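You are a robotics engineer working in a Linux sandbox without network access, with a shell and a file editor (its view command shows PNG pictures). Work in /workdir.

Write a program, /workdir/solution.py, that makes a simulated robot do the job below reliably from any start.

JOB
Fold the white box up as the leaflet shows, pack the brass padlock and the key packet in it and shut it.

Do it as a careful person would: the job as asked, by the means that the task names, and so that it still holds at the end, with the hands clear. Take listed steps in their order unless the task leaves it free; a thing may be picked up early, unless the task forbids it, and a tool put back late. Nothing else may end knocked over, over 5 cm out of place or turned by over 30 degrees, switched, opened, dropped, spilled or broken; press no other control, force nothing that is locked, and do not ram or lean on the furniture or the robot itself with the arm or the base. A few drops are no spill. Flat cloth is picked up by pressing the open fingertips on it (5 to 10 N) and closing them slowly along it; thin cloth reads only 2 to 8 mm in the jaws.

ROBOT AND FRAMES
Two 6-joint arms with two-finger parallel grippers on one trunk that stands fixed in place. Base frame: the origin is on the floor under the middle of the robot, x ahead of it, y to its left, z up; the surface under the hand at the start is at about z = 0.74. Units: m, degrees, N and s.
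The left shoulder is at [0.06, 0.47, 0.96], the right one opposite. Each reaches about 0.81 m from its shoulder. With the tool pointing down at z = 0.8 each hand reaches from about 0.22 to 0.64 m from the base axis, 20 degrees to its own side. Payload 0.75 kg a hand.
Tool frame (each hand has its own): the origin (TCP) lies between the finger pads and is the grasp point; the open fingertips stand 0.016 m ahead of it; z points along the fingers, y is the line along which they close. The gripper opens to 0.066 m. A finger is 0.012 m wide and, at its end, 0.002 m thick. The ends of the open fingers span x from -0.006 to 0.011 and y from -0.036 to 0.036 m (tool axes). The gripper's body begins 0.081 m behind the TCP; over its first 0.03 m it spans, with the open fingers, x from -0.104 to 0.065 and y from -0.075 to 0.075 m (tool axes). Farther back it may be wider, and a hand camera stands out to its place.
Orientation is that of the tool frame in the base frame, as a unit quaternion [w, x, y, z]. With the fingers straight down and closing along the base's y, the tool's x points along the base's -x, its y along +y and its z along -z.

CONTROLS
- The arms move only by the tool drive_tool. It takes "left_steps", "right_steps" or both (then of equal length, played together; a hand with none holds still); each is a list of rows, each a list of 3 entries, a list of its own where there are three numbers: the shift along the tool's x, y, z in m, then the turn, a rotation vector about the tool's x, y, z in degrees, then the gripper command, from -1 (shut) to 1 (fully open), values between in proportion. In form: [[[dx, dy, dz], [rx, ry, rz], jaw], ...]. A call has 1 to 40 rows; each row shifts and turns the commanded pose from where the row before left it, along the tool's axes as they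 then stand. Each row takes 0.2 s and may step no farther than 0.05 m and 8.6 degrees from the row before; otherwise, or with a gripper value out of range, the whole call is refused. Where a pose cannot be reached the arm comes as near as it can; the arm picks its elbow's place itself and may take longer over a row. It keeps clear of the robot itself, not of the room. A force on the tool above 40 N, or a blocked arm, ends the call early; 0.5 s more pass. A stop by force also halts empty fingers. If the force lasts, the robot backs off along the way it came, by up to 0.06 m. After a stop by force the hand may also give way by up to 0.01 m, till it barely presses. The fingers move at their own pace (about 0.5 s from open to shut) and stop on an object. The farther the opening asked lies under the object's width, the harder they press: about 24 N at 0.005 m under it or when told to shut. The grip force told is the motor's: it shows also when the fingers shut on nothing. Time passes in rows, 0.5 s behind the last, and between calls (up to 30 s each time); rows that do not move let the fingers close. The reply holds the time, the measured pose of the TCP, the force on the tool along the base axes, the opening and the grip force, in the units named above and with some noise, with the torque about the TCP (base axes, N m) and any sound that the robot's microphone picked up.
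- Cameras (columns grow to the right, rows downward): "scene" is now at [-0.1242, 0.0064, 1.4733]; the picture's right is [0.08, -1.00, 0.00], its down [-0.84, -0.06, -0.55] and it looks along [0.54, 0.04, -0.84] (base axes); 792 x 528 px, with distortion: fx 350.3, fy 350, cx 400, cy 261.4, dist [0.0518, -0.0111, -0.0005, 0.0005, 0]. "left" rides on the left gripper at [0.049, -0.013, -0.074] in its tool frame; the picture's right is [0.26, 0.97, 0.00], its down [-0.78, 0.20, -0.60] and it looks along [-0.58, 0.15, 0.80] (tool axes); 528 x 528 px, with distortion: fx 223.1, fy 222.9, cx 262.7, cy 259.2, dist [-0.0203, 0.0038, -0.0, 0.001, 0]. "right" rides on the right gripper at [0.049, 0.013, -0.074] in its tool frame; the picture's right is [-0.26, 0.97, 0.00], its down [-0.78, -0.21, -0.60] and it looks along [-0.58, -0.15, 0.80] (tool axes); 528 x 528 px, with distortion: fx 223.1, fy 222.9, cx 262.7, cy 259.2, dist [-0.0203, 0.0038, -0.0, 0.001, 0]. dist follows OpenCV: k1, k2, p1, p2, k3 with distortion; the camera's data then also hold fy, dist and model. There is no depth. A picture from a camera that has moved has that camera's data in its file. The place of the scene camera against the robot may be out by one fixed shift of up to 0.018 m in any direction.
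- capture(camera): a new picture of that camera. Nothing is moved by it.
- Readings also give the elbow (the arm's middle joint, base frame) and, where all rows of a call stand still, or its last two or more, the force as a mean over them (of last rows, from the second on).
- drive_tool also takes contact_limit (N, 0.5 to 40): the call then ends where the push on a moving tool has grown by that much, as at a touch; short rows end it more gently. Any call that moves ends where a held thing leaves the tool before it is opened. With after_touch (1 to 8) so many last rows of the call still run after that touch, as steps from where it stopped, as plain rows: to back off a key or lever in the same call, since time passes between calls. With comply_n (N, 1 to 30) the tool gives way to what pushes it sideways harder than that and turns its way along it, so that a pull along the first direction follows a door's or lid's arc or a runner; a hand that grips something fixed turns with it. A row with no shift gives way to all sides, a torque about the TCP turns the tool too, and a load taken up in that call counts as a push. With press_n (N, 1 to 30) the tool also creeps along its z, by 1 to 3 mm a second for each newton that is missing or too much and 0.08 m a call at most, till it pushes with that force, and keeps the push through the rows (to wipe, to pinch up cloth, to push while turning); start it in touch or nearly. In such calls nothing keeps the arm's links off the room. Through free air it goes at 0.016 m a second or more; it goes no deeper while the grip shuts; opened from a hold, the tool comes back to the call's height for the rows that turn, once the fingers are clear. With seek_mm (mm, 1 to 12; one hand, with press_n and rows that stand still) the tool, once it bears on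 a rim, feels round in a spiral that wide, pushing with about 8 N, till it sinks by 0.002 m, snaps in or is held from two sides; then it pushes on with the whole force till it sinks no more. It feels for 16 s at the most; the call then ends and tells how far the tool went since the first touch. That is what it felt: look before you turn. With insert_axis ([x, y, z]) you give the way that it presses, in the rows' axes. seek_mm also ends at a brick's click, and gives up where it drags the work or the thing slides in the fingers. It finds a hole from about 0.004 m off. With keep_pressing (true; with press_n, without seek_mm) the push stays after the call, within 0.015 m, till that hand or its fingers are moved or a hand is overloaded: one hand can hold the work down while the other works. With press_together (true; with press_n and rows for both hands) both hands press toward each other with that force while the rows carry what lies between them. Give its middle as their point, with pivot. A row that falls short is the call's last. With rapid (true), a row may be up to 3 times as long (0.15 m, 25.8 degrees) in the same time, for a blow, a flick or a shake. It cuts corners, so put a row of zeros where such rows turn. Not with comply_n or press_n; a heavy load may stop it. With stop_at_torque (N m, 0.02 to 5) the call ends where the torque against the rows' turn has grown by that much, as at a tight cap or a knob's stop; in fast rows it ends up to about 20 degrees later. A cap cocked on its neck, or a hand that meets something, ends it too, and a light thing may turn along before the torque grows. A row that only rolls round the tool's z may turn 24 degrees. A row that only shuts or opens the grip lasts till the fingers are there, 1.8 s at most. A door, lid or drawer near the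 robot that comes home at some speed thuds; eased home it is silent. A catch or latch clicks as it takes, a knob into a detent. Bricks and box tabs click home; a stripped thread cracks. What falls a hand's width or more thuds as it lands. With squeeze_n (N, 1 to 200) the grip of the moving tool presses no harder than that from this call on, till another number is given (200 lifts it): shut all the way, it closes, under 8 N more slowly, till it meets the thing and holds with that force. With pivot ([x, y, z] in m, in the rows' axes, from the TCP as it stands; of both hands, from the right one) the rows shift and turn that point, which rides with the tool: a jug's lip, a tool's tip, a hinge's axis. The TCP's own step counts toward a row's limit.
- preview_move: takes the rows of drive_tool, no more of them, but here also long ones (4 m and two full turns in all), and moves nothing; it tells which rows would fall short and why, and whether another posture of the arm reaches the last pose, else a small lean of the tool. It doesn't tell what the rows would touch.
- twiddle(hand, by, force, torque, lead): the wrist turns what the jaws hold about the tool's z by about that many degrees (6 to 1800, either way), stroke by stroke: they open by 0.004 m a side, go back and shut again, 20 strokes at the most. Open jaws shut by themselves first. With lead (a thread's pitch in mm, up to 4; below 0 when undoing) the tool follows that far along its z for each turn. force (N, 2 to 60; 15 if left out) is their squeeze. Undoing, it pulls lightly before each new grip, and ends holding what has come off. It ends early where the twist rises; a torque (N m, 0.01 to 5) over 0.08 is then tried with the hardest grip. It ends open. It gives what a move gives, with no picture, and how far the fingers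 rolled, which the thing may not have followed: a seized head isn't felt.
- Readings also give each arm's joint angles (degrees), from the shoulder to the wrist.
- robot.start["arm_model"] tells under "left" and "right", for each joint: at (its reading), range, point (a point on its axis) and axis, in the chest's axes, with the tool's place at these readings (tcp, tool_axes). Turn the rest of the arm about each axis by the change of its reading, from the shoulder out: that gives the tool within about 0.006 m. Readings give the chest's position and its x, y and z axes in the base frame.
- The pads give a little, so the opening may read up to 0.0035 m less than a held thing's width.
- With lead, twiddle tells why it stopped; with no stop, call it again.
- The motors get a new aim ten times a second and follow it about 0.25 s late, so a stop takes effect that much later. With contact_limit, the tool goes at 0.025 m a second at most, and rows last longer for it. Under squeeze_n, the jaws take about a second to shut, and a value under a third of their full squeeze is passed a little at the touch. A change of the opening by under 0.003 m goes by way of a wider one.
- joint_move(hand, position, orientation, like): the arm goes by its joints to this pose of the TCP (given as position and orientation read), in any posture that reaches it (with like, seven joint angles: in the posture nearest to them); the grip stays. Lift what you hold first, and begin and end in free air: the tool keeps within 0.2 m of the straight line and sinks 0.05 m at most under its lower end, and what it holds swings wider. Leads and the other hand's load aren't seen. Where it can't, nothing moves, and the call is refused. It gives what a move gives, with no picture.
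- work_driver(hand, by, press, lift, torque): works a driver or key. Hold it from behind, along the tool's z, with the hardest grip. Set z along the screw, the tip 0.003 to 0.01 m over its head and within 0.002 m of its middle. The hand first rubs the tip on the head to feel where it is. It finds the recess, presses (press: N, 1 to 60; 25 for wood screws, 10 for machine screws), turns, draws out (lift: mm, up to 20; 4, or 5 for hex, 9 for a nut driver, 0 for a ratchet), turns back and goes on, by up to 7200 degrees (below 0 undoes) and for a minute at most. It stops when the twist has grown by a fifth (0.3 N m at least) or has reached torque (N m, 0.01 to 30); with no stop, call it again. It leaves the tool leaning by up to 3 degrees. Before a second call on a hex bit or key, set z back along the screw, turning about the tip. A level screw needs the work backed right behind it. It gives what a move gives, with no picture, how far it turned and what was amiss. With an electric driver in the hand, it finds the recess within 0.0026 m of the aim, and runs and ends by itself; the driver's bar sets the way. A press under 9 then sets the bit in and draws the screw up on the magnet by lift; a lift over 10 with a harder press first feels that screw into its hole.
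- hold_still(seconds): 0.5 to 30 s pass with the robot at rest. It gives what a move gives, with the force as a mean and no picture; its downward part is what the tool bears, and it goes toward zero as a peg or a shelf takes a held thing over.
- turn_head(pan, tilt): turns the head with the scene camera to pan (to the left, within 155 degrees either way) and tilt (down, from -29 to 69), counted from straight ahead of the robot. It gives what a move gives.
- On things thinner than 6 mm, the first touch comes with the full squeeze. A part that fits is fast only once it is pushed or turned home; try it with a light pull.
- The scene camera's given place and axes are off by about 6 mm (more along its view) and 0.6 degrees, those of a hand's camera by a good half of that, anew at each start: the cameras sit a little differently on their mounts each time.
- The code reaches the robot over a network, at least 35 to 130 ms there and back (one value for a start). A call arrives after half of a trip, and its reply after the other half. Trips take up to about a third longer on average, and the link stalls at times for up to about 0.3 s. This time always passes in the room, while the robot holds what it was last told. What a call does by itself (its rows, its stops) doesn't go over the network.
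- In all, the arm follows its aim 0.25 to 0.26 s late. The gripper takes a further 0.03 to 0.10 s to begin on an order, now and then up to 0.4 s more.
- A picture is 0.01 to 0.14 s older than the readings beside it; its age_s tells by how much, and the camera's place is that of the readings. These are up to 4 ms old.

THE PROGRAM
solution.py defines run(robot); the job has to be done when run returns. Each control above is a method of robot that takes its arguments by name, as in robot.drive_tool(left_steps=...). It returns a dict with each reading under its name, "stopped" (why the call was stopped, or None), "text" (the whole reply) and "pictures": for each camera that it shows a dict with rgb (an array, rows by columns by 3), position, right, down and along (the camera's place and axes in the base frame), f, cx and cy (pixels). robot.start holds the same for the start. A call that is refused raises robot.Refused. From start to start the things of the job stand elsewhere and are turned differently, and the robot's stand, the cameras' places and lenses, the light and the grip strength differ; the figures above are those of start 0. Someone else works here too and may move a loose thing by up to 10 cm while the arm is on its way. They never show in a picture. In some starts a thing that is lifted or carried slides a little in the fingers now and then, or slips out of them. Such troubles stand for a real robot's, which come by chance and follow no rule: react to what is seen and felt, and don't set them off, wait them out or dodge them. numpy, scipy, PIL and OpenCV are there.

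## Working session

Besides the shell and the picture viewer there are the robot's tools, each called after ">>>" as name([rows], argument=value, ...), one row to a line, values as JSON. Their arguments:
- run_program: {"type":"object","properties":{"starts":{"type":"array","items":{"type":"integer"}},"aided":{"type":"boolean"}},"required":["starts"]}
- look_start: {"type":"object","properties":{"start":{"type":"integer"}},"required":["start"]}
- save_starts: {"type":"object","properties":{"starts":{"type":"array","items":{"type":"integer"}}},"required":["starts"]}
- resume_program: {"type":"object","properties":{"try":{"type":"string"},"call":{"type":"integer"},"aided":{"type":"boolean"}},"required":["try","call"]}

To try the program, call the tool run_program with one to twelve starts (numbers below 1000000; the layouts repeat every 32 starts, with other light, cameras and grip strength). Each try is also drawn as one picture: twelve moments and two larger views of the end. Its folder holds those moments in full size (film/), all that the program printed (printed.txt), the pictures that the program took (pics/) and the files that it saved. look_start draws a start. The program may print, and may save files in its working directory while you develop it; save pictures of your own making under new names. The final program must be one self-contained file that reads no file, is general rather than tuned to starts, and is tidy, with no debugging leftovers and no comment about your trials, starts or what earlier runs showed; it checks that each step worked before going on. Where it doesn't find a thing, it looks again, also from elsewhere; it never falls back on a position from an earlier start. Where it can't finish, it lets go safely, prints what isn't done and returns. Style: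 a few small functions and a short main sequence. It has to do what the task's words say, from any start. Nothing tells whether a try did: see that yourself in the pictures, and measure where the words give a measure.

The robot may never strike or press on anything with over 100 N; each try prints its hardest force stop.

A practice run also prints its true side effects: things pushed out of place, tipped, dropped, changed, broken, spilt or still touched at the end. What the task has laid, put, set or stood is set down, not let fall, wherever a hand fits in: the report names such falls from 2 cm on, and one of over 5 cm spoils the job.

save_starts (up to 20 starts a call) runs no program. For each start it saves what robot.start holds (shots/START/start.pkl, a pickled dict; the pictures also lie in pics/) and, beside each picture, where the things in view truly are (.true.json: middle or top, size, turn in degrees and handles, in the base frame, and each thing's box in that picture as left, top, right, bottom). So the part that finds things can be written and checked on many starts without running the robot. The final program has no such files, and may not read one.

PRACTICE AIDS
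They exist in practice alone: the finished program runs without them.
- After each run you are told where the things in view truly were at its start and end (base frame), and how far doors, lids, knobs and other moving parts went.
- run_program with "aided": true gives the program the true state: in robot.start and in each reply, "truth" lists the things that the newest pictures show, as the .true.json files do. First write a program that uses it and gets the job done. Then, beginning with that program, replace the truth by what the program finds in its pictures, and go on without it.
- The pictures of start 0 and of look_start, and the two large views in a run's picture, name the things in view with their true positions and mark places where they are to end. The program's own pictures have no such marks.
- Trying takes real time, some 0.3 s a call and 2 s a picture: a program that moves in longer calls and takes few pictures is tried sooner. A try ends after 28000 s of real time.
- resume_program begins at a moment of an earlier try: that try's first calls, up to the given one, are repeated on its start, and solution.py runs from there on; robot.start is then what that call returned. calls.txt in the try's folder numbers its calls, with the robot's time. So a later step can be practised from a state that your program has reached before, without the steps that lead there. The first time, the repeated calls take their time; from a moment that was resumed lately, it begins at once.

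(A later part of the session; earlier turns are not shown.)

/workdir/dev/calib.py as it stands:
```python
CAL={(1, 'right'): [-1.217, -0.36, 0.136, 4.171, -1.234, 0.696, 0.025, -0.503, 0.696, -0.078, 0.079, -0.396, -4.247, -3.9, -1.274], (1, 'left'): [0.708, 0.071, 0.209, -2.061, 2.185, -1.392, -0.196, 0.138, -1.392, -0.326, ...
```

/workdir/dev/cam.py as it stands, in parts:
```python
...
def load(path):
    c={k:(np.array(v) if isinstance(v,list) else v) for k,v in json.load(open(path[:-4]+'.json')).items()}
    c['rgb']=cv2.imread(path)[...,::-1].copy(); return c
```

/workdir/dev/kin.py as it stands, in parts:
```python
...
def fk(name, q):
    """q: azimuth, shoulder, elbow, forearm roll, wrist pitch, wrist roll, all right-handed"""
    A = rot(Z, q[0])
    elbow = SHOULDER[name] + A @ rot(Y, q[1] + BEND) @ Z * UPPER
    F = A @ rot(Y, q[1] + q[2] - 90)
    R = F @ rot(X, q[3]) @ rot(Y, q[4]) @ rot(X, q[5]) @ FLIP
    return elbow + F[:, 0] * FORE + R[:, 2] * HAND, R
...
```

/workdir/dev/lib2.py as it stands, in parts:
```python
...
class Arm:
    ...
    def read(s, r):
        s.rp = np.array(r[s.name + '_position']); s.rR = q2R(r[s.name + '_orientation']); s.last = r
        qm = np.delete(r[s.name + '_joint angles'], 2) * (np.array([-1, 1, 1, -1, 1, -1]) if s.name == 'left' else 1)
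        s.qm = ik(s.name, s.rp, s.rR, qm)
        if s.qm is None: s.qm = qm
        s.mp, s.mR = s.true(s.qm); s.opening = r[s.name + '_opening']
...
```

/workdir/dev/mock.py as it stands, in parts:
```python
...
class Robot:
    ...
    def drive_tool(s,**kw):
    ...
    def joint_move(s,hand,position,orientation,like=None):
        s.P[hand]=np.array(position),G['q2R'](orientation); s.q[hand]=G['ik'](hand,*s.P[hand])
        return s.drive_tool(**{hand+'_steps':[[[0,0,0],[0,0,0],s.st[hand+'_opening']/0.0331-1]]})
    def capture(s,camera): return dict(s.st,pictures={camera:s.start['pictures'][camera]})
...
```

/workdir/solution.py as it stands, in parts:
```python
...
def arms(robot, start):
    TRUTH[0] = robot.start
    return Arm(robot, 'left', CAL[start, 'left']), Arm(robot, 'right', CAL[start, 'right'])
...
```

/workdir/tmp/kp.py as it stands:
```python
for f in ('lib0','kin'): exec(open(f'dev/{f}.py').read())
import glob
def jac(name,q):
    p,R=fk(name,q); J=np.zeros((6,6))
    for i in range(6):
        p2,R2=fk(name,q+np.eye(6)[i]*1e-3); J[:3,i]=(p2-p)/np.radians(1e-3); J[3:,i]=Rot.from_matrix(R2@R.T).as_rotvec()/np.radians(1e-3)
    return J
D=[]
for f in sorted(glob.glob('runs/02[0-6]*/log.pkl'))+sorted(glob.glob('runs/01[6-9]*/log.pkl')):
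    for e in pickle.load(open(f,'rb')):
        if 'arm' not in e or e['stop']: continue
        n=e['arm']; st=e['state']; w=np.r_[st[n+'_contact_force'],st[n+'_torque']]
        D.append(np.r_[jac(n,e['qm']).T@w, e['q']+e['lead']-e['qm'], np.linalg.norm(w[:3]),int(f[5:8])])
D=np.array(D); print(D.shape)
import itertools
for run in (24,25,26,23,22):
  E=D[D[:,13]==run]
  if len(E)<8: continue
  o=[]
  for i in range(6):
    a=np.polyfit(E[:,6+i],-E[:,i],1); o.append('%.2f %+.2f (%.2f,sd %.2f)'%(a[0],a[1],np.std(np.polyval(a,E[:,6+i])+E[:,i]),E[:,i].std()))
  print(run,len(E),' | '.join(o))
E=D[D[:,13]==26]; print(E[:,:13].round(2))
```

>>> run_program(starts=[1,27], aided=true)

```text
start 1: the program ran to its end; ended at 96 s after 63 calls; force stops 0; side effects: none; picture: runs/029_start1/film.png
truly, at the start (base frame, m): white box middle [0.422, -0.065, 0.741], turned 173.0 degrees; brass padlock middle [0.492, 0.198, 0.748], turned 16.0 degrees; white box inside top [0.422, -0.066, 0.743], turned 173.0 degrees; key packet middle [0.41, 0.216, 0.748], turned 3.0 degrees; white box right side middle [0.31, -0.051, 0.741], turned to -0.0 degrees (shut 90.0, open 0.0); white box inner wall middle [0.441, 0.092, 0.741], turned to -0.0 degrees (shut 90.0, open 0.0); white box right back ear middle [0.298, -0.148, 0.741], turned to 0.0 degrees (shut 90.0, open 0.0); white box right front ear middle [0.322, 0.046, 0.741], turned to -0.0 degrees (shut 90.0, open 0.0); white box back wall middle [0.41, -0.162, 0.741], turned to -0.0 degrees (shut 90.0, open 0.0); white box wall top middle [0.438, 0.063, 0.741], turned to -0.0 degrees (shut 90.0, open 0.0); white box front wall middle [0.434, 0.033, 0.741], turned to -0.0 degrees (shut 90.0, open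 0.0); white box right lid wing middle [0.298, -0.245, 0.741], turned to 0.0 degrees (shut 90.0, open 0.0); white box left side middle [0.535, -0.078, 0.741], turned to -0.0 degrees (shut 90.0, open 0.0); white box lid middle [0.399, -0.254, 0.741], turned to 0.0 degrees (shut 90.0, open 0.0); white box left back ear middle [0.523, -0.175, 0.741], turned to 0.0 degrees (shut 90.0, open 0.0); white box left front ear middle [0.546, 0.019, 0.741], turned to -0.0 degrees (shut 90.0, open 0.0)
truly, at the end (base frame, m): white box middle [0.422, -0.064, 0.741], turned 173.0 degrees; brass padlock middle [0.492, 0.198, 0.748], turned 16.0 degrees; white box inside top [0.422, -0.066, 0.743], turned 173.0 degrees; key packet middle [0.41, 0.216, 0.748], turned 3.0 degrees; white box left side middle [0.535, -0.078, 0.742], turned to 0.1 degrees (shut 90.0, open 0.0); white box front wall middle [0.435, 0.034, 0.742], turned to 0.0 degrees (shut 90.0, open 0.0); white box back wall middle [0.41, -0.161, 0.741], turned to 0.0 degrees (shut 90.0, open 0.0); white box left front ear middle [0.547, 0.019, 0.742], turned to 0.0 degrees (shut 90.0, open 0.0); white box wall top middle [0.438, 0.063, 0.742], turned to -0.0 degrees (shut 90.0, open 0.0); white box left back ear middle [0.522, -0.175, 0.742], turned to 0.1 degrees (shut 90.0, open 0.0); white box right side middle [0.31, -0.05, 0.742], turned to 0.0 degrees (shut 90.0, open 0.0); white box inner wall middle [0.442, 0.092, 0.742], turned to -0.0 degrees (shut 90.0, open 0.0); white box right front ear middle [0.322, 0.047, 0.742], turned to 0.0 degrees (shut 90.0, open 0.0); white box right back ear middle [0.298, -0.147, 0.742], turned to 0.1 degrees (shut 90.0, open 0.0); white box lid middle [0.398, -0.254, 0.741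], turned to -0.0 degrees (shut 90.0, open 0.0); white box left lid wing middle [0.499, -0.27, 0.742], turned to 0.1 degrees (shut 90.0, open 0.0)
truly, parts that move: white box right side turns from 90 (shut) to 0 (open) degrees: -0 at the start, -0 to -0 on the way, 0 at the end; white box inner wall turns from 90 (shut) to 0 (open) degrees: -0 at the start, -0 to -0 on the way, -0 at the end; white box right back ear turns from 90 (shut) to 0 (open) degrees: 0 at the start, 0 to 0.1 on the way, 0.1 at the end; white box right front ear turns from 90 (shut) to 0 (open) degrees: -0 at the start, -0 to -0 on the way, 0 at the end; white box back wall turns from 90 (shut) to 0 (open) degrees: -0 at the start, -0 to 0.1 on the way, 0 at the end; white box wall top turns from 90 (shut) to 0 (open) degrees: -0 at the start, -0 to -0 on the way, -0 at the end; white box front wall turns from 90 (shut) to 0 (open) degrees: -0 at the start, -0 to -0 on the way, 0 at the end; white box right lid wing turns from 90 (shut) to 0 (open) degrees: 0 at the start, 0 to 0.1 on the way, 0.1 at the end
home left [ 0.27 -1.16  0.09 -0.01 -0.24  0.39]
home right [-0.25 -1.15  0.14  0.04 -0.19 -0.38]

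start 27: the program ran to its end; ended at 94 s after 63 calls; force stops 0; side effects: none; picture: runs/029_start27/film.png
truly, at the start (base frame, m): white box middle [0.407, -0.038, 0.741], turned -168.0 degrees; brass padlock middle [0.44, 0.208, 0.748], turned -31.0 degrees; white box inside top [0.407, -0.039, 0.743], turned -168.0 degrees; key packet middle [0.602, 0.157, 0.748], turned -13.0 degrees; white box inner wall middle [0.374, 0.117, 0.741], turned to -0.0 degrees (shut 90.0, open 0.0); white box wall top middle [0.38, 0.088, 0.741], turned to -0.0 degrees (shut 90.0, open 0.0); white box front wall middle [0.386, 0.059, 0.741], turned to -0.0 degrees (shut 90.0, open 0.0); white box left front ear middle [0.497, 0.081, 0.741], turned to -0.0 degrees (shut 90.0, open 0.0); white box right front ear middle [0.276, 0.034, 0.741], turned to -0.0 degrees (shut 90.0, open 0.0); white box right side middle [0.296, -0.061, 0.741], turned to -0.0 degrees (shut 90.0, open 0.0); white box right back ear middle [0.316, -0.157, 0.741], turned to 0.0 degrees (shut 90.0, open 0.0); white box back wall middle [0.427, -0.134, 0.741], turned to -0.0 degrees (shut 90.0, open 0.0); white box left side middle [0.517, -0.014, 0.741], turned to -0.0 degrees (shut 90.0, open 0.0); white box right lid wing middle [0.347, -0.249, 0.741], turned to 0.0 degrees (shut 90.0, open 0.0); lever key middle [0.366, 0.527, 0.781], turned -90.0 degrees; white box lid middle [0.447, -0.225, 0.741], turned to 0.0 degrees (shut 90.0, open 0.0)
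truly, at the end (base frame, m): white box middle [0.408, -0.036, 0.742], turned -168.0 degrees; brass padlock middle [0.44, 0.208, 0.748], turned -31.0 degrees; white box inside top [0.409, -0.038, 0.743], turned -168.0 degrees; key packet middle [0.602, 0.157, 0.748], turned -13.0 degrees; white box back wall middle [0.429, -0.133, 0.742], turned to -0.0 degrees (shut 90.0, open 0.0); white box left side middle [0.519, -0.013, 0.742], turned to 0.0 degrees (shut 90.0, open 0.0); white box left back ear middle [0.539, -0.109, 0.742], turned to 0.1 degrees (shut 90.0, open 0.0); white box front wall middle [0.388, 0.06, 0.742], turned to 0.0 degrees (shut 90.0, open 0.0); white box right side middle [0.298, -0.06, 0.742], turned to 0.0 degrees (shut 90.0, open 0.0); white box left front ear middle [0.499, 0.082, 0.742], turned to 0.0 degrees (shut 90.0, open 0.0); white box wall top middle [0.382, 0.089, 0.742], turned to 0.0 degrees (shut 90.0, open 0.0); white box right back ear middle [0.318, -0.155, 0.742], turned to 0.1 degrees (shut 90.0, open 0.0); white box lid middle [0.448, -0.224, 0.742], turned to -0.0 degrees (shut 90.0, open 0.0); white box inner wall middle [0.376, 0.118, 0.742], turned to -0.0 degrees (shut 90.0, open 0.0); white box right front ear middle [0.278, 0.036, 0.742], turned to 0.0 degrees (shut 90.0, open 0.0); white box left lid wing middle [0.548, -0.206, 0.742], turned to 0.0 degrees (shut 90.0, open 0.0)
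truly, parts that move: white box inner wall turns from 90 (shut) to 0 (open) degrees: -0 at the start, -0 to -0 on the way, -0 at the end; white box wall top turns from 90 (shut) to 0 (open) degrees: -0 at the start, -0 to -0 on the way, 0 at the end; white box front wall turns from 90 (shut) to 0 (open) degrees: -0 at the start, -0 to -0 on the way, 0 at the end; white box left front ear turns from 90 (shut) to 0 (open) degrees: -0 at the start, -0 to -0 on the way, 0 at the end; white box right front ear turns from 90 (shut) to 0 (open) degrees: -0 at the start, -0 to -0 on the way, 0 at the end; white box right side turns from 90 (shut) to 0 (open) degrees: -0 at the start, -0 to -0 on the way, 0 at the end; white box right back ear turns from 90 (shut) to 0 (open) degrees: 0 at the start, 0 to 0.1 on the way, 0.1 at the end; white box back wall turns from 90 (shut) to 0 (open) degrees: -0 at the start, -0 to 0.1 on the way, -0 at the end
home left [ 0.26 -1.07 -0.04 -0.04 -0.08  0.28]
home right [-0.31 -0.94 -0.09  0.07 -0.05 -0.23]
```

```bash
cd /workdir; cat > tmp/kp3.py <<'EOF'
exec(open('tmp/kp.py').read().split('D=[]')[0])
o=pickle.load(open('runs/029_start1/log.pkl','rb'))
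f=lambda v,n=2:' '.join(('%%%d.%df'%(n+3,n))%x for x in v)
for tag,n,qc,qm,w in o:
    if n=='right': print('%-6s'%tag,f(qc-qm),'|',f(-jac(n,qm).T@w,1),'| %3.0f %.1f'%(w[2],(fk(n,qm)[0]+fk(n,qm)[1]@[0.004,0,0.0163])[2]*1000), f(qc,0) if tag=='go' else '')
EOF
python3 tmp/kp3.py
```

```text
go      0.21  0.09 -1.20 -0.01 -0.08 -0.29 | -0.1 -0.6 -3.5  0.1 -2.2  0.0 |   2 829.6  30  11 119   0  50   5
d2      0.00 -0.18  0.17  0.20  0.29  0.23 |  0.1  1.5  1.8  0.1  0.7  0.1 |   3 815.1 
d0     -0.14 -1.46 -0.66 -0.32 -0.21 -0.33 | -0.3 -1.9 -1.3 -0.3 -0.2 -0.1 |  -5 822.7 
d-2    -0.21 -1.61 -0.57  0.17 -0.35 -0.34 |  0.0 -2.4 -1.6 -0.1 -0.3 -0.1 |  -6 842.1 
d-1.5   0.22 -1.10  0.04  0.09  0.15  0.21 |  0.1  0.1  1.6  0.1  1.1  0.0 |  -2 842.6 
d-1    -0.03 -0.50 -0.13  0.33  0.31 -0.34 |  0.0  0.5  2.1  0.0  1.2  0.0 |  -0 840.3 
d0      0.33 -0.31  0.14 -0.10  0.31  0.47 |  0.0  1.1  1.1  0.1  0.5  0.0 |   2 832.4 
d2      0.14 -0.32  0.01  0.16  0.48  0.40 |  0.0  1.4  1.4  0.1  0.6  0.1 |   3 813.7 
wait    0.14 -0.37 -0.12  0.04  0.44  0.03 | -0.2  1.0  0.5  0.0  0.0  0.0 |   3 813.0 
go     -0.08 -0.56 -0.58  0.10 -0.19 -0.05 |  0.1 -1.5 -4.3 -0.1 -2.6 -0.0 |  -0 826.1  39  37  76   0  68  14
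d2      0.14 -0.25 -0.15 -0.09  0.51  0.27 |  0.0  1.5  1.2  0.1  0.5  0.1 |   2 805.4 
d0     -0.08 -2.32 -0.55 -0.19 -0.51 -0.15 | -0.1 -2.6 -1.1 -0.2  0.1 -0.0 |  -5 811.2 
d-2    -0.20 -2.22 -0.70  0.10 -0.32 -0.47 | -0.0 -2.8 -1.3 -0.1 -0.0 -0.0 |  -5 838.2 
d-1.5   0.10 -1.68 -0.23  0.11  0.01  0.02 |  0.5 -1.9 -1.9  0.3 -0.4  0.0 |  -4 838.3 
d-1     0.29 -1.17 -0.37 -0.09  0.30  0.47 | -0.1  0.9  3.4  0.1  2.1  0.0 |  -0 835.3 
d0      0.04 -0.38 -0.09  0.39  0.42 -0.15 |  0.2  2.0  1.7  0.2  0.6  0.0 |   3 829.9 
d2      0.02 -0.64  0.23  0.18  0.26  0.40 |  0.2  1.9  1.5  0.2  0.2  0.1 |   4 803.8 
wait   -0.03 -0.70  0.14  0.27  0.11  0.18 | -0.0  1.9  1.6  0.1  0.3  0.1 |   3 803.0 
go      0.25 -2.14  0.32 -0.55 -0.47  0.51 |  1.0 -1.0  2.8  0.0  1.4 -0.1 |  -4 814.8  45  29  98   0  18  20
d2      0.07 -0.48  0.08  0.06  0.09  0.07 | -0.3  2.7  2.3  0.0  1.0  0.0 |   4 795.8 
d0      0.06 -2.11 -0.60 -0.46 -0.26  0.46 |  0.2 -3.7 -2.2 -0.0 -0.7 -0.1 |  -7 809.9 
d-2     0.07 -2.08 -0.72 -0.92 -0.54  0.77 |  0.2 -3.8 -2.4 -0.0 -1.0 -0.1 |  -6 845.0 
d-1.5   0.15 -1.51 -0.27 -0.24  0.11  0.46 |  0.3 -1.4  0.9  0.1  0.8  0.0 |  -4 845.8 
d-1     0.09 -1.05  0.13  0.13 -0.02 -0.04 |  0.0  0.5  1.9 -0.1  1.1 -0.1 |  -1 843.3 
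d0     -0.01 -0.19 -0.50  0.14  0.42 -0.08 |  0.1  1.5  0.6 -0.1  0.3 -0.1 |   2 830.4 
d2     -0.07 -0.49 -0.11  0.04  0.52 -0.28 | -0.3  2.0  1.6 -0.0  0.7  0.0 |   3 795.4 
wait   -0.08 -0.51 -0.23 -0.31  0.32  0.12 | -0.4  1.8  0.8  0.0  0.4  0.1 |   3 794.2 
go     -0.06 -1.39  0.24 -0.12 -0.08  0.48 |  0.1 -0.1  3.2 -0.1  2.4 -0.0 |  -4 825.6  27  16 111   0  53  27
go     -0.11 -0.21 -0.69 -0.04 -0.27 -0.13 | -0.1 -0.6 -3.3  0.0 -2.1  0.0 |   3 786.0  25  25 107   0  48   0
z0.755 -0.12 -0.30  0.08  0.01 -0.25 -0.18 | -0.0  1.4  1.3  0.0  0.1  0.0 |   3 753.2 
z0.748 -0.08 -0.37  0.08  0.01 -0.18 -0.13 |  0.1  1.9  1.5  0.1  0.1  0.0 |   5 745.7 
z0.744 -0.08 -0.31 -0.03 -0.03 -0.24 -0.21 | -0.3  1.8  0.1 -0.1 -0.7 -0.0 |   6 741.7 
z0.740 -0.08  0.24 -0.06  0.01 -0.66 -0.27 |  0.1  5.1  0.4  0.1 -1.6  0.1 |  17 741.5 
z0.736 -0.07  0.77 -0.02  0.05 -1.10 -0.16 | -0.2  7.7  1.3 -0.0 -1.9  0.0 |  24 741.3 
z0.736 -0.07  0.77 -0.02  0.05 -1.10 -0.29 | -0.2  7.6  1.1  0.0 -2.0  0.1 |  24 741.3 
z0.742 -0.09 -0.08 -0.02  0.05 -0.27 -0.31 | -0.2  4.5  1.2 -0.0 -0.6  0.0 |  13 741.4 
z0.748 -0.02 -0.88 -0.04 -0.19  0.36  0.09 | -0.3 -0.1  0.8 -0.1  0.8 -0.0 |  -2 741.7 
z0.756 -0.07 -1.67 -0.11 -0.16  0.27  0.01 | -0.3 -0.8  2.4 -0.1  2.0  0.0 |  -7 744.1 
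z0.790 -0.06 -1.70 -0.80 -0.17  0.41  0.01 | -0.1 -2.5 -1.3 -0.1  0.3 -0.0 |  -7 775.4 
go     -0.11 -0.34 -1.12 -0.17  0.49 -0.08 | -0.2 -1.3 -4.5 -0.1 -2.9 -0.0 |   2 781.7  42  45  69   0  66  17
z0.755 -0.11 -0.60 -0.08 -0.17 -0.28 -0.07 | -0.1  0.6 -0.9 -0.1 -1.2  0.0 |   3 749.2 
z0.748 -0.06 -0.55 -0.12 -0.22 -0.14  0.01 |  0.4  1.2 -0.0  0.1 -0.7  0.0 |   4 742.5 
z0.744 -0.04 -0.32 -0.10 -0.22 -0.39  0.03 |  0.0  2.3 -0.1 -0.1 -1.2 -0.0 |   6 740.7 
z0.740 -0.06  0.18 -0.21 -0.21 -0.52  0.12 |  0.2  4.3  0.2 -0.0 -1.7 -0.0 |  12 740.7 
z0.736 -0.08  0.63 -0.25 -0.14 -0.84  0.06 |  0.0  5.6 -1.6 -0.1 -3.7 -0.0 |  18 740.7 
z0.736 -0.08  0.58 -0.14 -0.14 -0.89  0.06 | -0.6  6.5 -0.6 -0.2 -3.3 -0.0 |  19 740.7 
z0.742 -0.08 -0.11 -0.07 -0.14 -0.28  0.06 |  0.0  2.4 -1.8  0.0 -2.3  0.1 |   9 740.7 
z0.748 -0.09 -0.73 -0.10 -0.14  0.38  0.05 | -0.0  3.0  2.9 -0.1  1.3  0.0 |   3 740.8 
z0.756 -0.10 -1.60 -0.19 -0.19  0.56 -0.05 |  0.3 -0.1  2.5  0.1  2.3  0.0 |  -5 740.6 
z0.790 -0.11 -2.13 -0.82 -0.14  0.39  0.02 | -0.4 -3.6 -1.8 -0.2  0.2 -0.0 |  -7 766.9 
go      0.21 -2.10  0.45 -0.44 -0.93  0.39 |  0.1 -1.7  2.7 -0.0  1.4 -0.1 |  -7 769.8  48  36  95  -6  14  28
z0.755  0.19 -0.38  0.11 -0.37 -0.60  0.32 |  0.4  1.7  0.9 -0.1  0.1 -0.1 |   4 750.6 
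z0.748  0.10 -0.28  0.01  0.54 -0.84 -0.72 |  0.6  2.1  1.1 -0.0  0.1 -0.1 |   4 743.6 
z0.744  0.17 -0.06 -0.13 -0.53 -0.67  0.47 |  0.4  3.6 -0.3 -0.1 -0.6 -0.1 |  10 741.2 
z0.740  0.08  0.31 -0.12  0.52 -0.71 -0.69 |  0.2  3.9 -0.7  0.0 -0.8  0.0 |  11 740.9 
z0.736  0.11  0.66 -0.07  0.13 -0.62 -0.39 |  0.6  5.9 -0.2 -0.0 -0.7 -0.1 |  16 741.0 
z0.736  0.12  0.63  0.02 -0.24 -0.66  0.10 |  0.4  6.3  0.4 -0.1 -0.3 -0.1 |  16 741.0 
z0.742  0.13 -0.22  0.26  0.25 -0.14 -0.52 |  0.2  3.2  0.7  0.1  0.4  0.1 |   7 741.0 
z0.748  0.14 -0.95  0.36  0.40  0.20 -0.71 |  0.4  0.5  0.7  0.0  0.5 -0.0 |  -0 741.1 
z0.756  0.13 -1.78  0.58  0.04 -0.11 -0.07 | -0.0 -1.1  2.1  0.1  1.2  0.1 |  -6 741.4 
z0.790  0.09 -2.22  0.50  0.22 -0.17 -0.30 | -0.6 -2.2  2.1  0.1  1.5  0.1 |  -8 770.5 
```

```bash
cd /workdir
cat > dev/core.py <<'EOF'
import itertools

import cv2
import numpy as np
from scipy.ndimage import gaussian_filter, map_coordinates
from scipy.optimize import least_squares
from scipy.spatial.transform import Rotation

X, Y, Z = np.eye(3)
MM = 0.001
TABLE = 0.74
OPEN = 0.066


class Trouble(Exception):
    pass


# ---------------------------------------------------------------- geometry

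def unit(v):
    return np.asarray(v, float) / np.linalg.norm(v)


def spin(vector):
    """Rotation matrix of a rotation vector in degrees."""
    return cv2.Rodrigues(np.radians(np.asarray(vector, float)))[0]


def rot(axis, degrees):
    return spin(np.asarray(axis, float) * degrees)


def turn_between(A, B):
    return Rotation.from_matrix(A.T @ B).as_rotvec(degrees=True)


def frame(z, y):
    """Tool axes with the fingers along z, closing along y."""
    z = unit(z)
    y = unit(y - z * np.dot(y, z))
    return np.column_stack([np.cross(y, z), y, z])


def sind(a):
    return np.sin(np.radians(a))


def cosd(a):
    return np.cos(np.radians(a))


def atand(y, x):
    return np.degrees(np.arctan2(y, x))


# ---------------------------------------------------------------- the arms

SHOULDER = {'left': np.array([0.06, 0.47, 0.96]), 'right': np.array([0.06, -0.47, 0.96])}
JOINT_SIGN = {'left': np.array([-1, 1, 1, -1, 1, -1]), 'right': np.ones(6)}
UPPER, BEND, FORE, HAND = 0.3059, 11.15, 0.3, 0.2
LOWEST, HIGHEST = np.array([-170, -100, 5, -170, 4, -170]), np.array([170, 68, 170, 170, 124, 170])
GAIN = np.array([0.75, 4.6, 4.0, 0.18, 0.65, 0.18])     # N m per degree of lag
FLIP = np.array([[0., 0, 1], [0, 1, 0], [-1, 0, 0]])


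def links(name, q):
    """Joint axes, a point on each, and the tool's pose."""
    A = rot(Z, q[0])
    elbow = SHOULDER[name] + A @ rot(Y, q[1] + BEND) @ Z * UPPER
    F = A @ rot(Y, q[1] + q[2] - 90)
    G = F @ rot(X, q[3])
    R = G @ rot(Y, q[4]) @ rot(X, q[5]) @ FLIP
    wrist = elbow + F[:, 0] * FORE
    axes = np.array([Z, A[:, 1], A[:, 1], F[:, 0], G[:, 1], R[:, 2]])
    return axes, np.array([SHOULDER[name], SHOULDER[name], elbow, wrist, wrist, wrist]), wrist + R[:, 2] * HAND, R


def fk(name, q):
    return links(name, q)[2:]


def ik(name, p, R):
    w = p - R[:, 2] * HAND - SHOULDER[name]
    d = np.linalg.norm(w)
    if not 0.1 < d < UPPER + FORE - 0.001:
        return None
    azimuth, rise = atand(w[1], w[0]), atand(w[2], np.hypot(w[0], w[1]))
    a = np.degrees(np.arccos((UPPER ** 2 + d * d - FORE ** 2) / (2 * UPPER * d)))
    b = np.degrees(np.arccos((FORE ** 2 + d * d - UPPER ** 2) / (2 * FORE * d)))
    M = (rot(Z, azimuth) @ rot(Y, b - rise)).T @ R @ FLIP.T
    return np.array([azimuth, 90 - rise - a - BEND, a + b + BEND, atand(M[1, 0], -M[2, 0]),
                     np.degrees(np.arccos(np.clip(M[0, 0], -1, 1))), atand(M[0, 1], M[0, 2])])


def fingertip(R, gap, finger):
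    """The lowest corner of a fingertip (finger -1 or 1; 0 is midway), in tool axes."""
    return np.array([3.85 * MM - 5 * MM * np.clip(R[2, 0] / 0.08, -1, 1), finger * gap / 2, 16.3 * MM])


class Pose:
    """Where a fingertip is, how the tool stands, the jaw's gap, how much farther it is told to shut, and the push."""

    def __init__(self, tip, R, gap=0.0, finger=0, bite=0.0, push=(0, 0, 0)):
        self.tip, self.R, self.gap, self.finger = np.array(tip, float), R, gap, finger
        self.bite, self.push = bite, np.array(push, float)

    def but(self, **changes):
        return Pose(**{**vars(self), **changes})

    def shifted(self, by, **changes):
        return self.but(tip=self.tip + by, **changes)

    def tcp(self):
        return self.tip - self.R @ fingertip(self.R, self.gap, self.finger)

    def about(self, finger):
        """The same pose, told by another finger."""
        return self.but(tip=self.tcp() + self.R @ fingertip(self.R, self.gap, finger), finger=finger)

    def toward(self, other, t):
        mix = {k: getattr(self, k) * (1 - t) + getattr(other, k) * t for k in ('tip', 'gap', 'bite', 'push')}
        return self.but(R=self.R @ spin(turn_between(self.R, other.R) * t), **mix)


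BODY = np.array([[-104, 21, -81], [-104, -21, -81], [65, 25, -75], [65, -25, -75],
                 [25, 75, -81], [-25, 75, -81], [25, -75, -81], [-25, -75, -81]]) * MM


def strain(name, poses):
    """How near these poses come to the arm's limits, the table and the robot's own plate: under 1 is within them."""
    worst, before = 0, None
    for pose in poses:
        p = pose.tcp()
        q = ik(name, p, pose.R)
        if q is None:
            return 9
        body = p + BODY @ pose.R.T
        wrist = p - pose.R[:, 2] * HAND
        plate = np.maximum(np.vstack([body, wrist - 0.035 * (X + Z)])[:, [0, 2]] - [0.175, 0.845], -1).max(1).min()
        worst = max(worst, (np.linalg.norm(wrist - SHOULDER[name]) - 0.47) / 0.11,
                    1 - np.minimum(q - LOWEST, HIGHEST - q).min() / 25,
                    1 - (body[:, 2].min() - TABLE - 0.008) / 0.03, 1 - plate / 0.04,
                    0 if before is None else np.abs(q - before).max() / 120)
        before = q
    return worst


class Arm:
    def __init__(self, robot, name):
        self.robot, self.name = robot, name
        self.errors = np.zeros(15)      # joint offsets, tool turn, tool shift and base shift that the readings lack
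        self.read(robot.start)
        self.pose = Pose(Z, np.eye(3), min(self.opening, OPEN))
        self.take_measured()

    def true(self, q, errors=None):
        e = self.errors if errors is None else errors
        p, R = fk(self.name, q + e[:6])
        R = R @ spin(e[6:9])
        return p + (R @ e[9:12] + e[12:]) * MM, R

    def joints(self, pose):
        e = self.errors
        q = ik(self.name, pose.tcp() - (pose.R @ e[9:12] + e[12:]) * MM, pose.R @ spin(e[6:9]).T)
        if q is None:
            raise Trouble(f'a pose is out of the {self.name} arm\'s reach')
        return q - e[:6]

    def read(self, reply):
        name = self.name
        self.read_pose = np.array(reply[name + '_position']), Rotation.from_quat(np.roll(reply[name + '_orientation'], -1)).as_matrix()
        q = np.delete(reply[name + '_joint angles'], 2) * JOINT_SIGN[name]
        finer = ik(name, *self.read_pose)
        self.read_q = finer if finer is not None and np.abs(finer - q).max() < 1 else q
        self.opening, self.grip = reply[name + '_opening'], reply[name + '_finger_force']
        self.force = np.array(reply[name + '_contact_force'])

    def measured(self):
        p, R = self.true(self.read_q)
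        return self.pose.but(tip=p + R @ fingertip(R, self.opening, self.pose.finger), R=R, gap=self.opening)

    def take_measured(self):
        """Go on from where the arm has stopped."""
        self.aim, self.q, self.sense = self.read_pose, self.read_q, np.zeros(6)
        self.pose = self.measured().but(push=(0, 0, 0), gap=self.pose.gap)

    def row(self, q, pose):
        """A row that brings the joints to q, allowing for their sag, their friction and the push."""
        self.sense = np.clip(self.sense + 8 * (q - self.q), -1, 1)
        axes, points, p, R = links(self.name, q)
        tip = p + R @ fingertip(R, pose.gap, pose.finger)
        lever = np.linalg.norm(((points[3] + tip) / 2 - points[0])[:2]) - 0.345
        sag = np.array([0, -0.87 - 2.9 * lever, -0.3, 0, 0, 0])
        play = np.array([0.1, 0.67 + lever, 0.35, 0.2, 0.35, 0.3])
        aim = fk(self.name, q + sag + play * self.sense + np.cross(axes, tip - points) @ pose.push / GAIN)
        row = [(self.aim[1].T @ (aim[0] - self.aim[0])).tolist(), turn_between(self.aim[1], aim[1]).tolist(),
               float(np.clip((pose.gap - pose.bite) / (OPEN / 2) - 1, -1, 1))]
        self.aim, self.q, self.pose = aim, q, pose
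        return row

    def line(self, poses, step=0.02, turn=5):
        """Rows that take the fingertip straight from pose to pose."""
        rows = []
        for goal in poses:
            start = self.pose.about(goal.finger)
            n = max(np.linalg.norm(goal.tip - start.tip) / step, np.linalg.norm(turn_between(start.R, goal.R)) / turn,
                    np.linalg.norm(goal.push - start.push) / 6, abs(goal.gap - start.gap) * abs(goal.finger) / 0.012, 1)
            n = int(np.ceil(n - 0.01))
            for pose in (start.toward(goal, (i + 1) / n) for i in range(n)):
                rows.append(self.row(self.joints(pose), pose))
        return rows

    def swing(self, goal):
        """Rows that go by the joints, through free air."""
        q0, q1 = self.q, self.joints(goal)
        for n in itertools.count(1):
            way = [q0 + (q1 - q0) * i / n for i in range(n + 1)]
            tools = [fk(self.name, q) for q in way]
            if all(np.linalg.norm(a[0] - b[0]) < 0.09 and np.linalg.norm(turn_between(a[1], b[1])) < 16
                   for a, b in zip(tools, tools[1:])):
                return [self.row(q, goal) for q in way[1:]]

    def home(self, goal):
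        """A joint move, which also fixes where the commanded pose is."""
        q = self.joints(goal)
        p, R = fk(self.name, q)
        reply = self.robot.joint_move(hand=self.name, position=p.tolist(), orientation=np.roll(Rotation.from_matrix(R).as_quat(), 1).tolist(),
                                      like=np.insert(q * JOINT_SIGN[self.name], 2, 0).tolist())
        self.read(reply)
        self.take_measured()
        self.aim = p, R

    def go(self, *poses, step=0.02, turn=5, **options):
        return drive({self: self.line(poses, step, turn)}, **options)


def drive(plans, **options):
    """Play the rows of one or both arms. True if they ran to their end."""
    n = max(map(len, plans.values()))
    plans = {arm: rows + [[[0, 0, 0], [0, 0, 0], rows[-1][2]]] * (n - len(rows)) for arm, rows in plans.items()}
    robot = next(iter(plans)).robot
    for i in range(0, n, 40):
        steps = {arm.name + '_steps': rows[i:i + 40] for arm, rows in plans.items()}
        rapid = any(np.linalg.norm(r[0]) > 0.049 or np.linalg.norm(r[1]) > 8.5 for rows in steps.values() for r in rows)
        reply = robot.drive_tool(**steps, **options, **({'rapid': True} if rapid else {}))
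        for arm in plans:
            arm.read(reply)
        short = [arm for arm in plans if reply['stopped'] or any(
            'out of reach' in line and arm.name in line for line in reply['text'].split('\n'))]
        for arm in short:
            arm.take_measured()
        if short:
            return False
    return True
EOF
cat > dev/dbg.py <<'EOF'
import pickle
np.set_printoptions(suppress=True, linewidth=200)
SHORT = {'white box ' + k: v for k, v in {'right side': 'R', 'left side': 'L', 'right front ear': 'rf', 'left front ear': 'lf', 'right back ear': 'rb', 'left back ear': 'lb', 'front wall': 'F', 'wall top': 'T', 'inner wall': 'I', 'back wall': 'B', 'lid': 'lid', 'right lid wing': 'rw', 'left lid wing': 'lw', 'lid flap': 'flap'}.items()}
TR, LOG = {}, []
class Spy:
    def __init__(s, robot): s.robot = robot; s.start = robot.start; s.Refused = robot.Refused; s.note(robot.start)
    def note(s, r):
        for t in r.get('truth', []): TR[SHORT.get(t['name'], t['name'])] = t
        TR['t'] = r['t']
    def __getattr__(s, k):
        def call(**kw):
            r = getattr(s.robot, k)(**kw); s.note(r)
            ex = [l for l in r['text'].split('\n') if l and not l.startswith(('t:', 'left_', 'right_', 'chest', 'head pan', 'left joints', 'right joints', 'stops so far'))]
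            if ex and k != 'capture': print('  !', r['t'], ' | '.join(ex)[:170])
            return r
        return call
def angles(keys=None): return ' '.join('%s=%.0f' % (k, TR[k]['now']) for k in (keys or SHORT.values()) if k in TR and (keys or abs(TR[k]['now']) > 1))
def where(): b = TR['white box']; return 't%.0f box %.0f %.0f %.0f %s t%s' % (TR['t'], b['centre'][0] * 1000, b['centre'][1] * 1000, b['centre'][2] * 1000, b['yaw'], b['tilt'])
def state(a):
    m = a.measured(); return '%s e%s r%s F%s g%.1f/%.0f' % (a.name[0], ((m.tip - a.pose.tip) * 1000).round().astype(int), (a.pose.R @ turn_between(a.pose.R, m.R)).round().astype(int), a.force.round().astype(int), a.opening * 1000, a.grip)
def true_box():
    b = TR['white box']; Rb = rot(Z, b['yaw']); c = np.array([b['centre'][0], b['centre'][1], TABLE])
    return c, Rb
def which(robot):
    return {-10.2: 1, 25.3: 23, 18.9: 27}[min((-10.2, 25.3, 18.9), key=lambda v: abs(v - robot.start['head pan, tilt'][0]))]
def parked(a): s = 1 if a.name == 'left' else -1; return Pose([0.33, 0.4 * s, 0.95], frame(-Z, rot(Z, -15 * s) @ Y), OPEN)
def begin(robot, home=True):
    robot = Spy(robot); L, R = Arm(robot, 'left'), Arm(robot, 'right')
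    for a in (L, R):
        a.errors = np.array(CAL[which(robot), a.name]); a.take_measured()
        if home: a.home(parked(a))
    robot.capture(camera='scene')
    return robot, L, R
EOF
cat > mk.sh <<'EOF'
#!/bin/sh
cd /workdir; cat dev/core.py dev/calib.py dev/dbg.py "$@" > solution.py
EOF
cat > tmp/feas.py <<'EOF'
exec(open('dev/core.py').read())
import json,time
def crease_pose(H,out,flip,a,psi,lam,gap,**kw):
    R=rot(np.cross(out,Z),psi)@rot(out,lam)@frame(-Z,-out*flip)
    return Pose(H-out*a,R,gap,flip,**kw)
def best(c,Rb,s,names,psi=42,a=0.015):
    res=[]
    for name in names:
      for y in (-0.05,0,0.05):
        H=c+Rb@[s*0.0865,y,0.003]; out=Rb[:,0]*s
        for flip in (1,-1):
          for lam in range(-40,41,10):
            for k in (1,0.5):
              ps=[crease_pose(H,out,flip,a,p,lam*(1-(1-k)*p/psi),0.06) for p in (0,psi/2,psi)]
              res.append((round(strain(name,ps),2),name[0],y,flip,lam,k))
    return min(res)
for s in range(32):
    b=[t for t in json.load(open(f'shots/{s}/pics/000_scene.true.json'))['things'] if t['name']=='white box'][0]
    c=np.array(b['centre'][:2]+[0.74]); Rb=rot(Z,b['yaw']); near=1 if Rb[0,0]<0 else -1
    print(s,c[:2],b['yaw'],best(c,Rb,near,('right','left')),best(c,Rb,near,('right',),30,0.01)[0],best(c,Rb,-near,('right','left')))
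for cx,cy in((.38,-.02),(.40,-.02),(.42,-.02),(.40,-.05),(.42,-.05),(.455,-.05)):
    c=np.array([cx,cy,.74]); Rb=rot(Z,180); print(cx,cy,best(c,Rb,1,('right',)),best(c,Rb,-1,('right',)))
EOF
time python3 tmp/feas.py
```

```text
0 [ 0.467 -0.076] -168.0 (np.float64(0.58), 'r', 0.05, -1, -40, 1) 0.21 (np.float64(1.04), 'l', -0.05, -1, -40, 0.5)
1 [ 0.422 -0.065] 173.0 (np.float64(0.23), 'r', 0.05, -1, -20, 1) 0.14 (np.float64(0.55), 'r', 0.05, 1, 20, 0.5)
2 [ 0.469 -0.122] 175.0 (np.float64(0.25), 'r', 0.05, 1, -20, 1) 0.16 (np.float64(0.71), 'r', 0.05, 1, 20, 0.5)
3 [ 0.465 -0.177] -12.0 (np.float64(0.21), 'r', -0.05, -1, -10, 1) 0.14 (np.float64(0.56), 'r', -0.05, 1, 10, 0.5)
4 [ 0.337 -0.123] -155.0 (np.float64(0.28), 'r', 0.05, -1, -30, 1) 0.24 (np.float64(0.44), 'l', -0.05, -1, -30, 1)
5 [ 0.43  -0.057] -170.0 (np.float64(0.38), 'r', 0.05, 1, -30, 1) 0.15 (np.float64(0.73), 'l', -0.05, -1, -40, 0.5)
6 [ 0.529 -0.231] 167.0 (np.float64(0.27), 'r', 0.05, 1, -20, 1) 0.15 (np.float64(0.8), 'r', 0.05, -1, 30, 1)
7 [ 0.469 -0.047] 177.0 (np.float64(0.4), 'r', 0.05, 1, -30, 1) 0.16 (np.float64(0.89), 'r', 0.05, -1, 40, 1)
8 [0.342 0.022] -151.0 (np.float64(0.58), 'r', 0.05, -1, -40, 1) 0.23 (np.float64(0.27), 'l', -0.05, -1, 0, 0.5)
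9 [ 0.353 -0.215] 170.0 (np.float64(0.57), 'r', -0.05, -1, 30, 0.5) 0.69 (np.float64(0.3), 'r', 0.05, 1, -20, 1)
10 [ 0.364 -0.126] -17.0 (np.float64(0.37), 'r', 0.05, -1, -10, 1) 0.4 (np.float64(0.27), 'r', -0.05, 1, -10, 1)
11 [ 0.397 -0.213] 168.0 (np.float64(0.18), 'r', 0, -1, 10, 1) 0.13 (np.float64(0.38), 'r', 0.05, 1, -20, 0.5)
12 [ 0.375 -0.117] -167.0 (np.float64(0.22), 'r', 0.05, -1, 0, 0.5) 0.17 (np.float64(0.62), 'r', 0.05, 1, 0, 0.5)
13 [ 0.446 -0.094] -162.0 (np.float64(0.5), 'r', 0.05, 1, -30, 1) 0.15 (np.float64(0.83), 'l', -0.05, -1, -40, 0.5)
14 [ 0.384 -0.144] -174.0 (np.float64(0.19), 'r', 0.05, -1, 10, 0.5) 0.18 (np.float64(0.59), 'r', 0.05, 1, -10, 0.5)
15 [ 0.327 -0.049] -172.0 (np.float64(1.12), 'l', -0.05, -1, 0, 0.5) 1.12 (np.float64(0.45), 'l', -0.05, -1, -30, 0.5)
16 [ 0.379 -0.054] 176.0 (np.float64(0.39), 'r', 0, -1, -20, 1) 0.42 (np.float64(0.55), 'r', 0.05, 1, 10, 0.5)
17 [ 0.418 -0.183] 177.0 (np.float64(0.19), 'r', 0.05, -1, 10, 0.5) 0.14 (np.float64(0.56), 'r', 0.05, 1, -10, 0.5)
18 [ 0.413 -0.08 ] 154.0 (np.float64(0.23), 'r', 0.05, -1, -10, 0.5) 0.15 (np.float64(0.29), 'r', 0.05, 1, 10, 0.5)
19 [ 0.34  -0.151] -173.0 (np.float64(0.97), 'r', 0.05, -1, -20, 0.5) 1.04 (np.float64(0.43), 'r', 0.05, 1, -10, 1)
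20 [0.399 0.023] 164.0 (np.float64(0.37), 'r', 0.05, -1, -20, 1) 0.39 (np.float64(0.42), 'r', 0.05, 1, 30, 0.5)
21 [ 0.421 -0.107] 168.0 (np.float64(0.19), 'r', 0.05, -1, -10, 1) 0.14 (np.float64(0.44), 'r', 0.05, 1, 10, 0.5)
22 [ 0.371 -0.063] 179.0 (np.float64(0.48), 'l', -0.05, -1, 30, 1) 0.63 (np.float64(0.5), 'r', 0.05, 1, 10, 0.5)
23 [ 0.424 -0.049] -173.0 (np.float64(0.34), 'r', 0.05, -1, -30, 1) 0.15 (np.float64(0.74), 'l', -0.05, -1, -40, 0.5)
24 [ 0.402 -0.167] -166.0 (np.float64(0.21), 'r', 0.05, -1, 10, 0.5) 0.14 (np.float64(0.58), 'r', 0.05, -1, 30, 1)
25 [ 0.483 -0.154] 171.0 (np.float64(0.23), 'r', 0.05, -1, -20, 1) 0.15 (np.float64(0.72), 'r', 0.05, 1, 20, 0.5)
26 [ 0.427 -0.089] 155.0 (np.float64(0.22), 'r', 0.05, -1, -10, 0.5) 0.16 (np.float64(0.3), 'r', 0.05, 1, 10, 0.5)
27 [ 0.407 -0.038] -168.0 (np.float64(0.37), 'r', 0.05, -1, -30, 1) 0.15 (np.float64(0.59), 'l', -0.05, -1, -40, 0.5)
28 [ 0.458 -0.101] 145.0 (np.float64(0.26), 'r', 0.05, -1, -10, 0.5) 0.18 (np.float64(0.28), 'r', 0.05, 1, 10, 0.5)
29 [ 0.309 -0.032] 171.0 (np.float64(1.12), 'l', -0.05, -1, 0, 0.5) 1.12 (np.float64(0.33), 'r', 0.05, 1, 10, 0.5)
30 [ 0.362 -0.201] 152.0 (np.float64(0.17), 'r', 0, -1, 30, 0.5) 0.14 (np.float64(0.23), 'r', 0.05, 1, -20, 1)
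31 [0.387 0.004] 163.0 (np.float64(0.47), 'l', -0.05, -1, 30, 1) 0.4 (np.float64(0.4), 'r', 0.05, 1, 20, 0.5)
0.38 -0.02 (np.float64(0.29), 'r', 0.05, -1, -20, 1) (np.float64(0.62), 'r', 0.05, 1, 20, 0.5)
0.4 -0.02 (np.float64(0.32), 'r', 0.05, -1, -30, 1) (np.float64(0.75), 'r', 0.05, 1, 30, 0.5)
0.42 -0.02 (np.float64(0.31), 'r', 0.05, -1, -30, 1) (np.float64(0.73), 'r', 0.05, 1, 30, 0.5)
0.4 -0.05 (np.float64(0.22), 'r', 0.05, 1, -20, 1) (np.float64(0.61), 'r', 0.05, 1, 20, 0.5)
0.42 -0.05 (np.float64(0.28), 'r', 0.05, -1, -30, 1) (np.float64(0.75), 'r', 0.05, 1, 20, 0.5)
0.455 -0.05 (np.float64(0.38), 'r', 0.05, 1, -30, 1) (np.float64(0.87), 'r', 0.05, 1, 30, 0.5)
real	0m21.143s
user	0m20.810s
sys	0m0.162s
```

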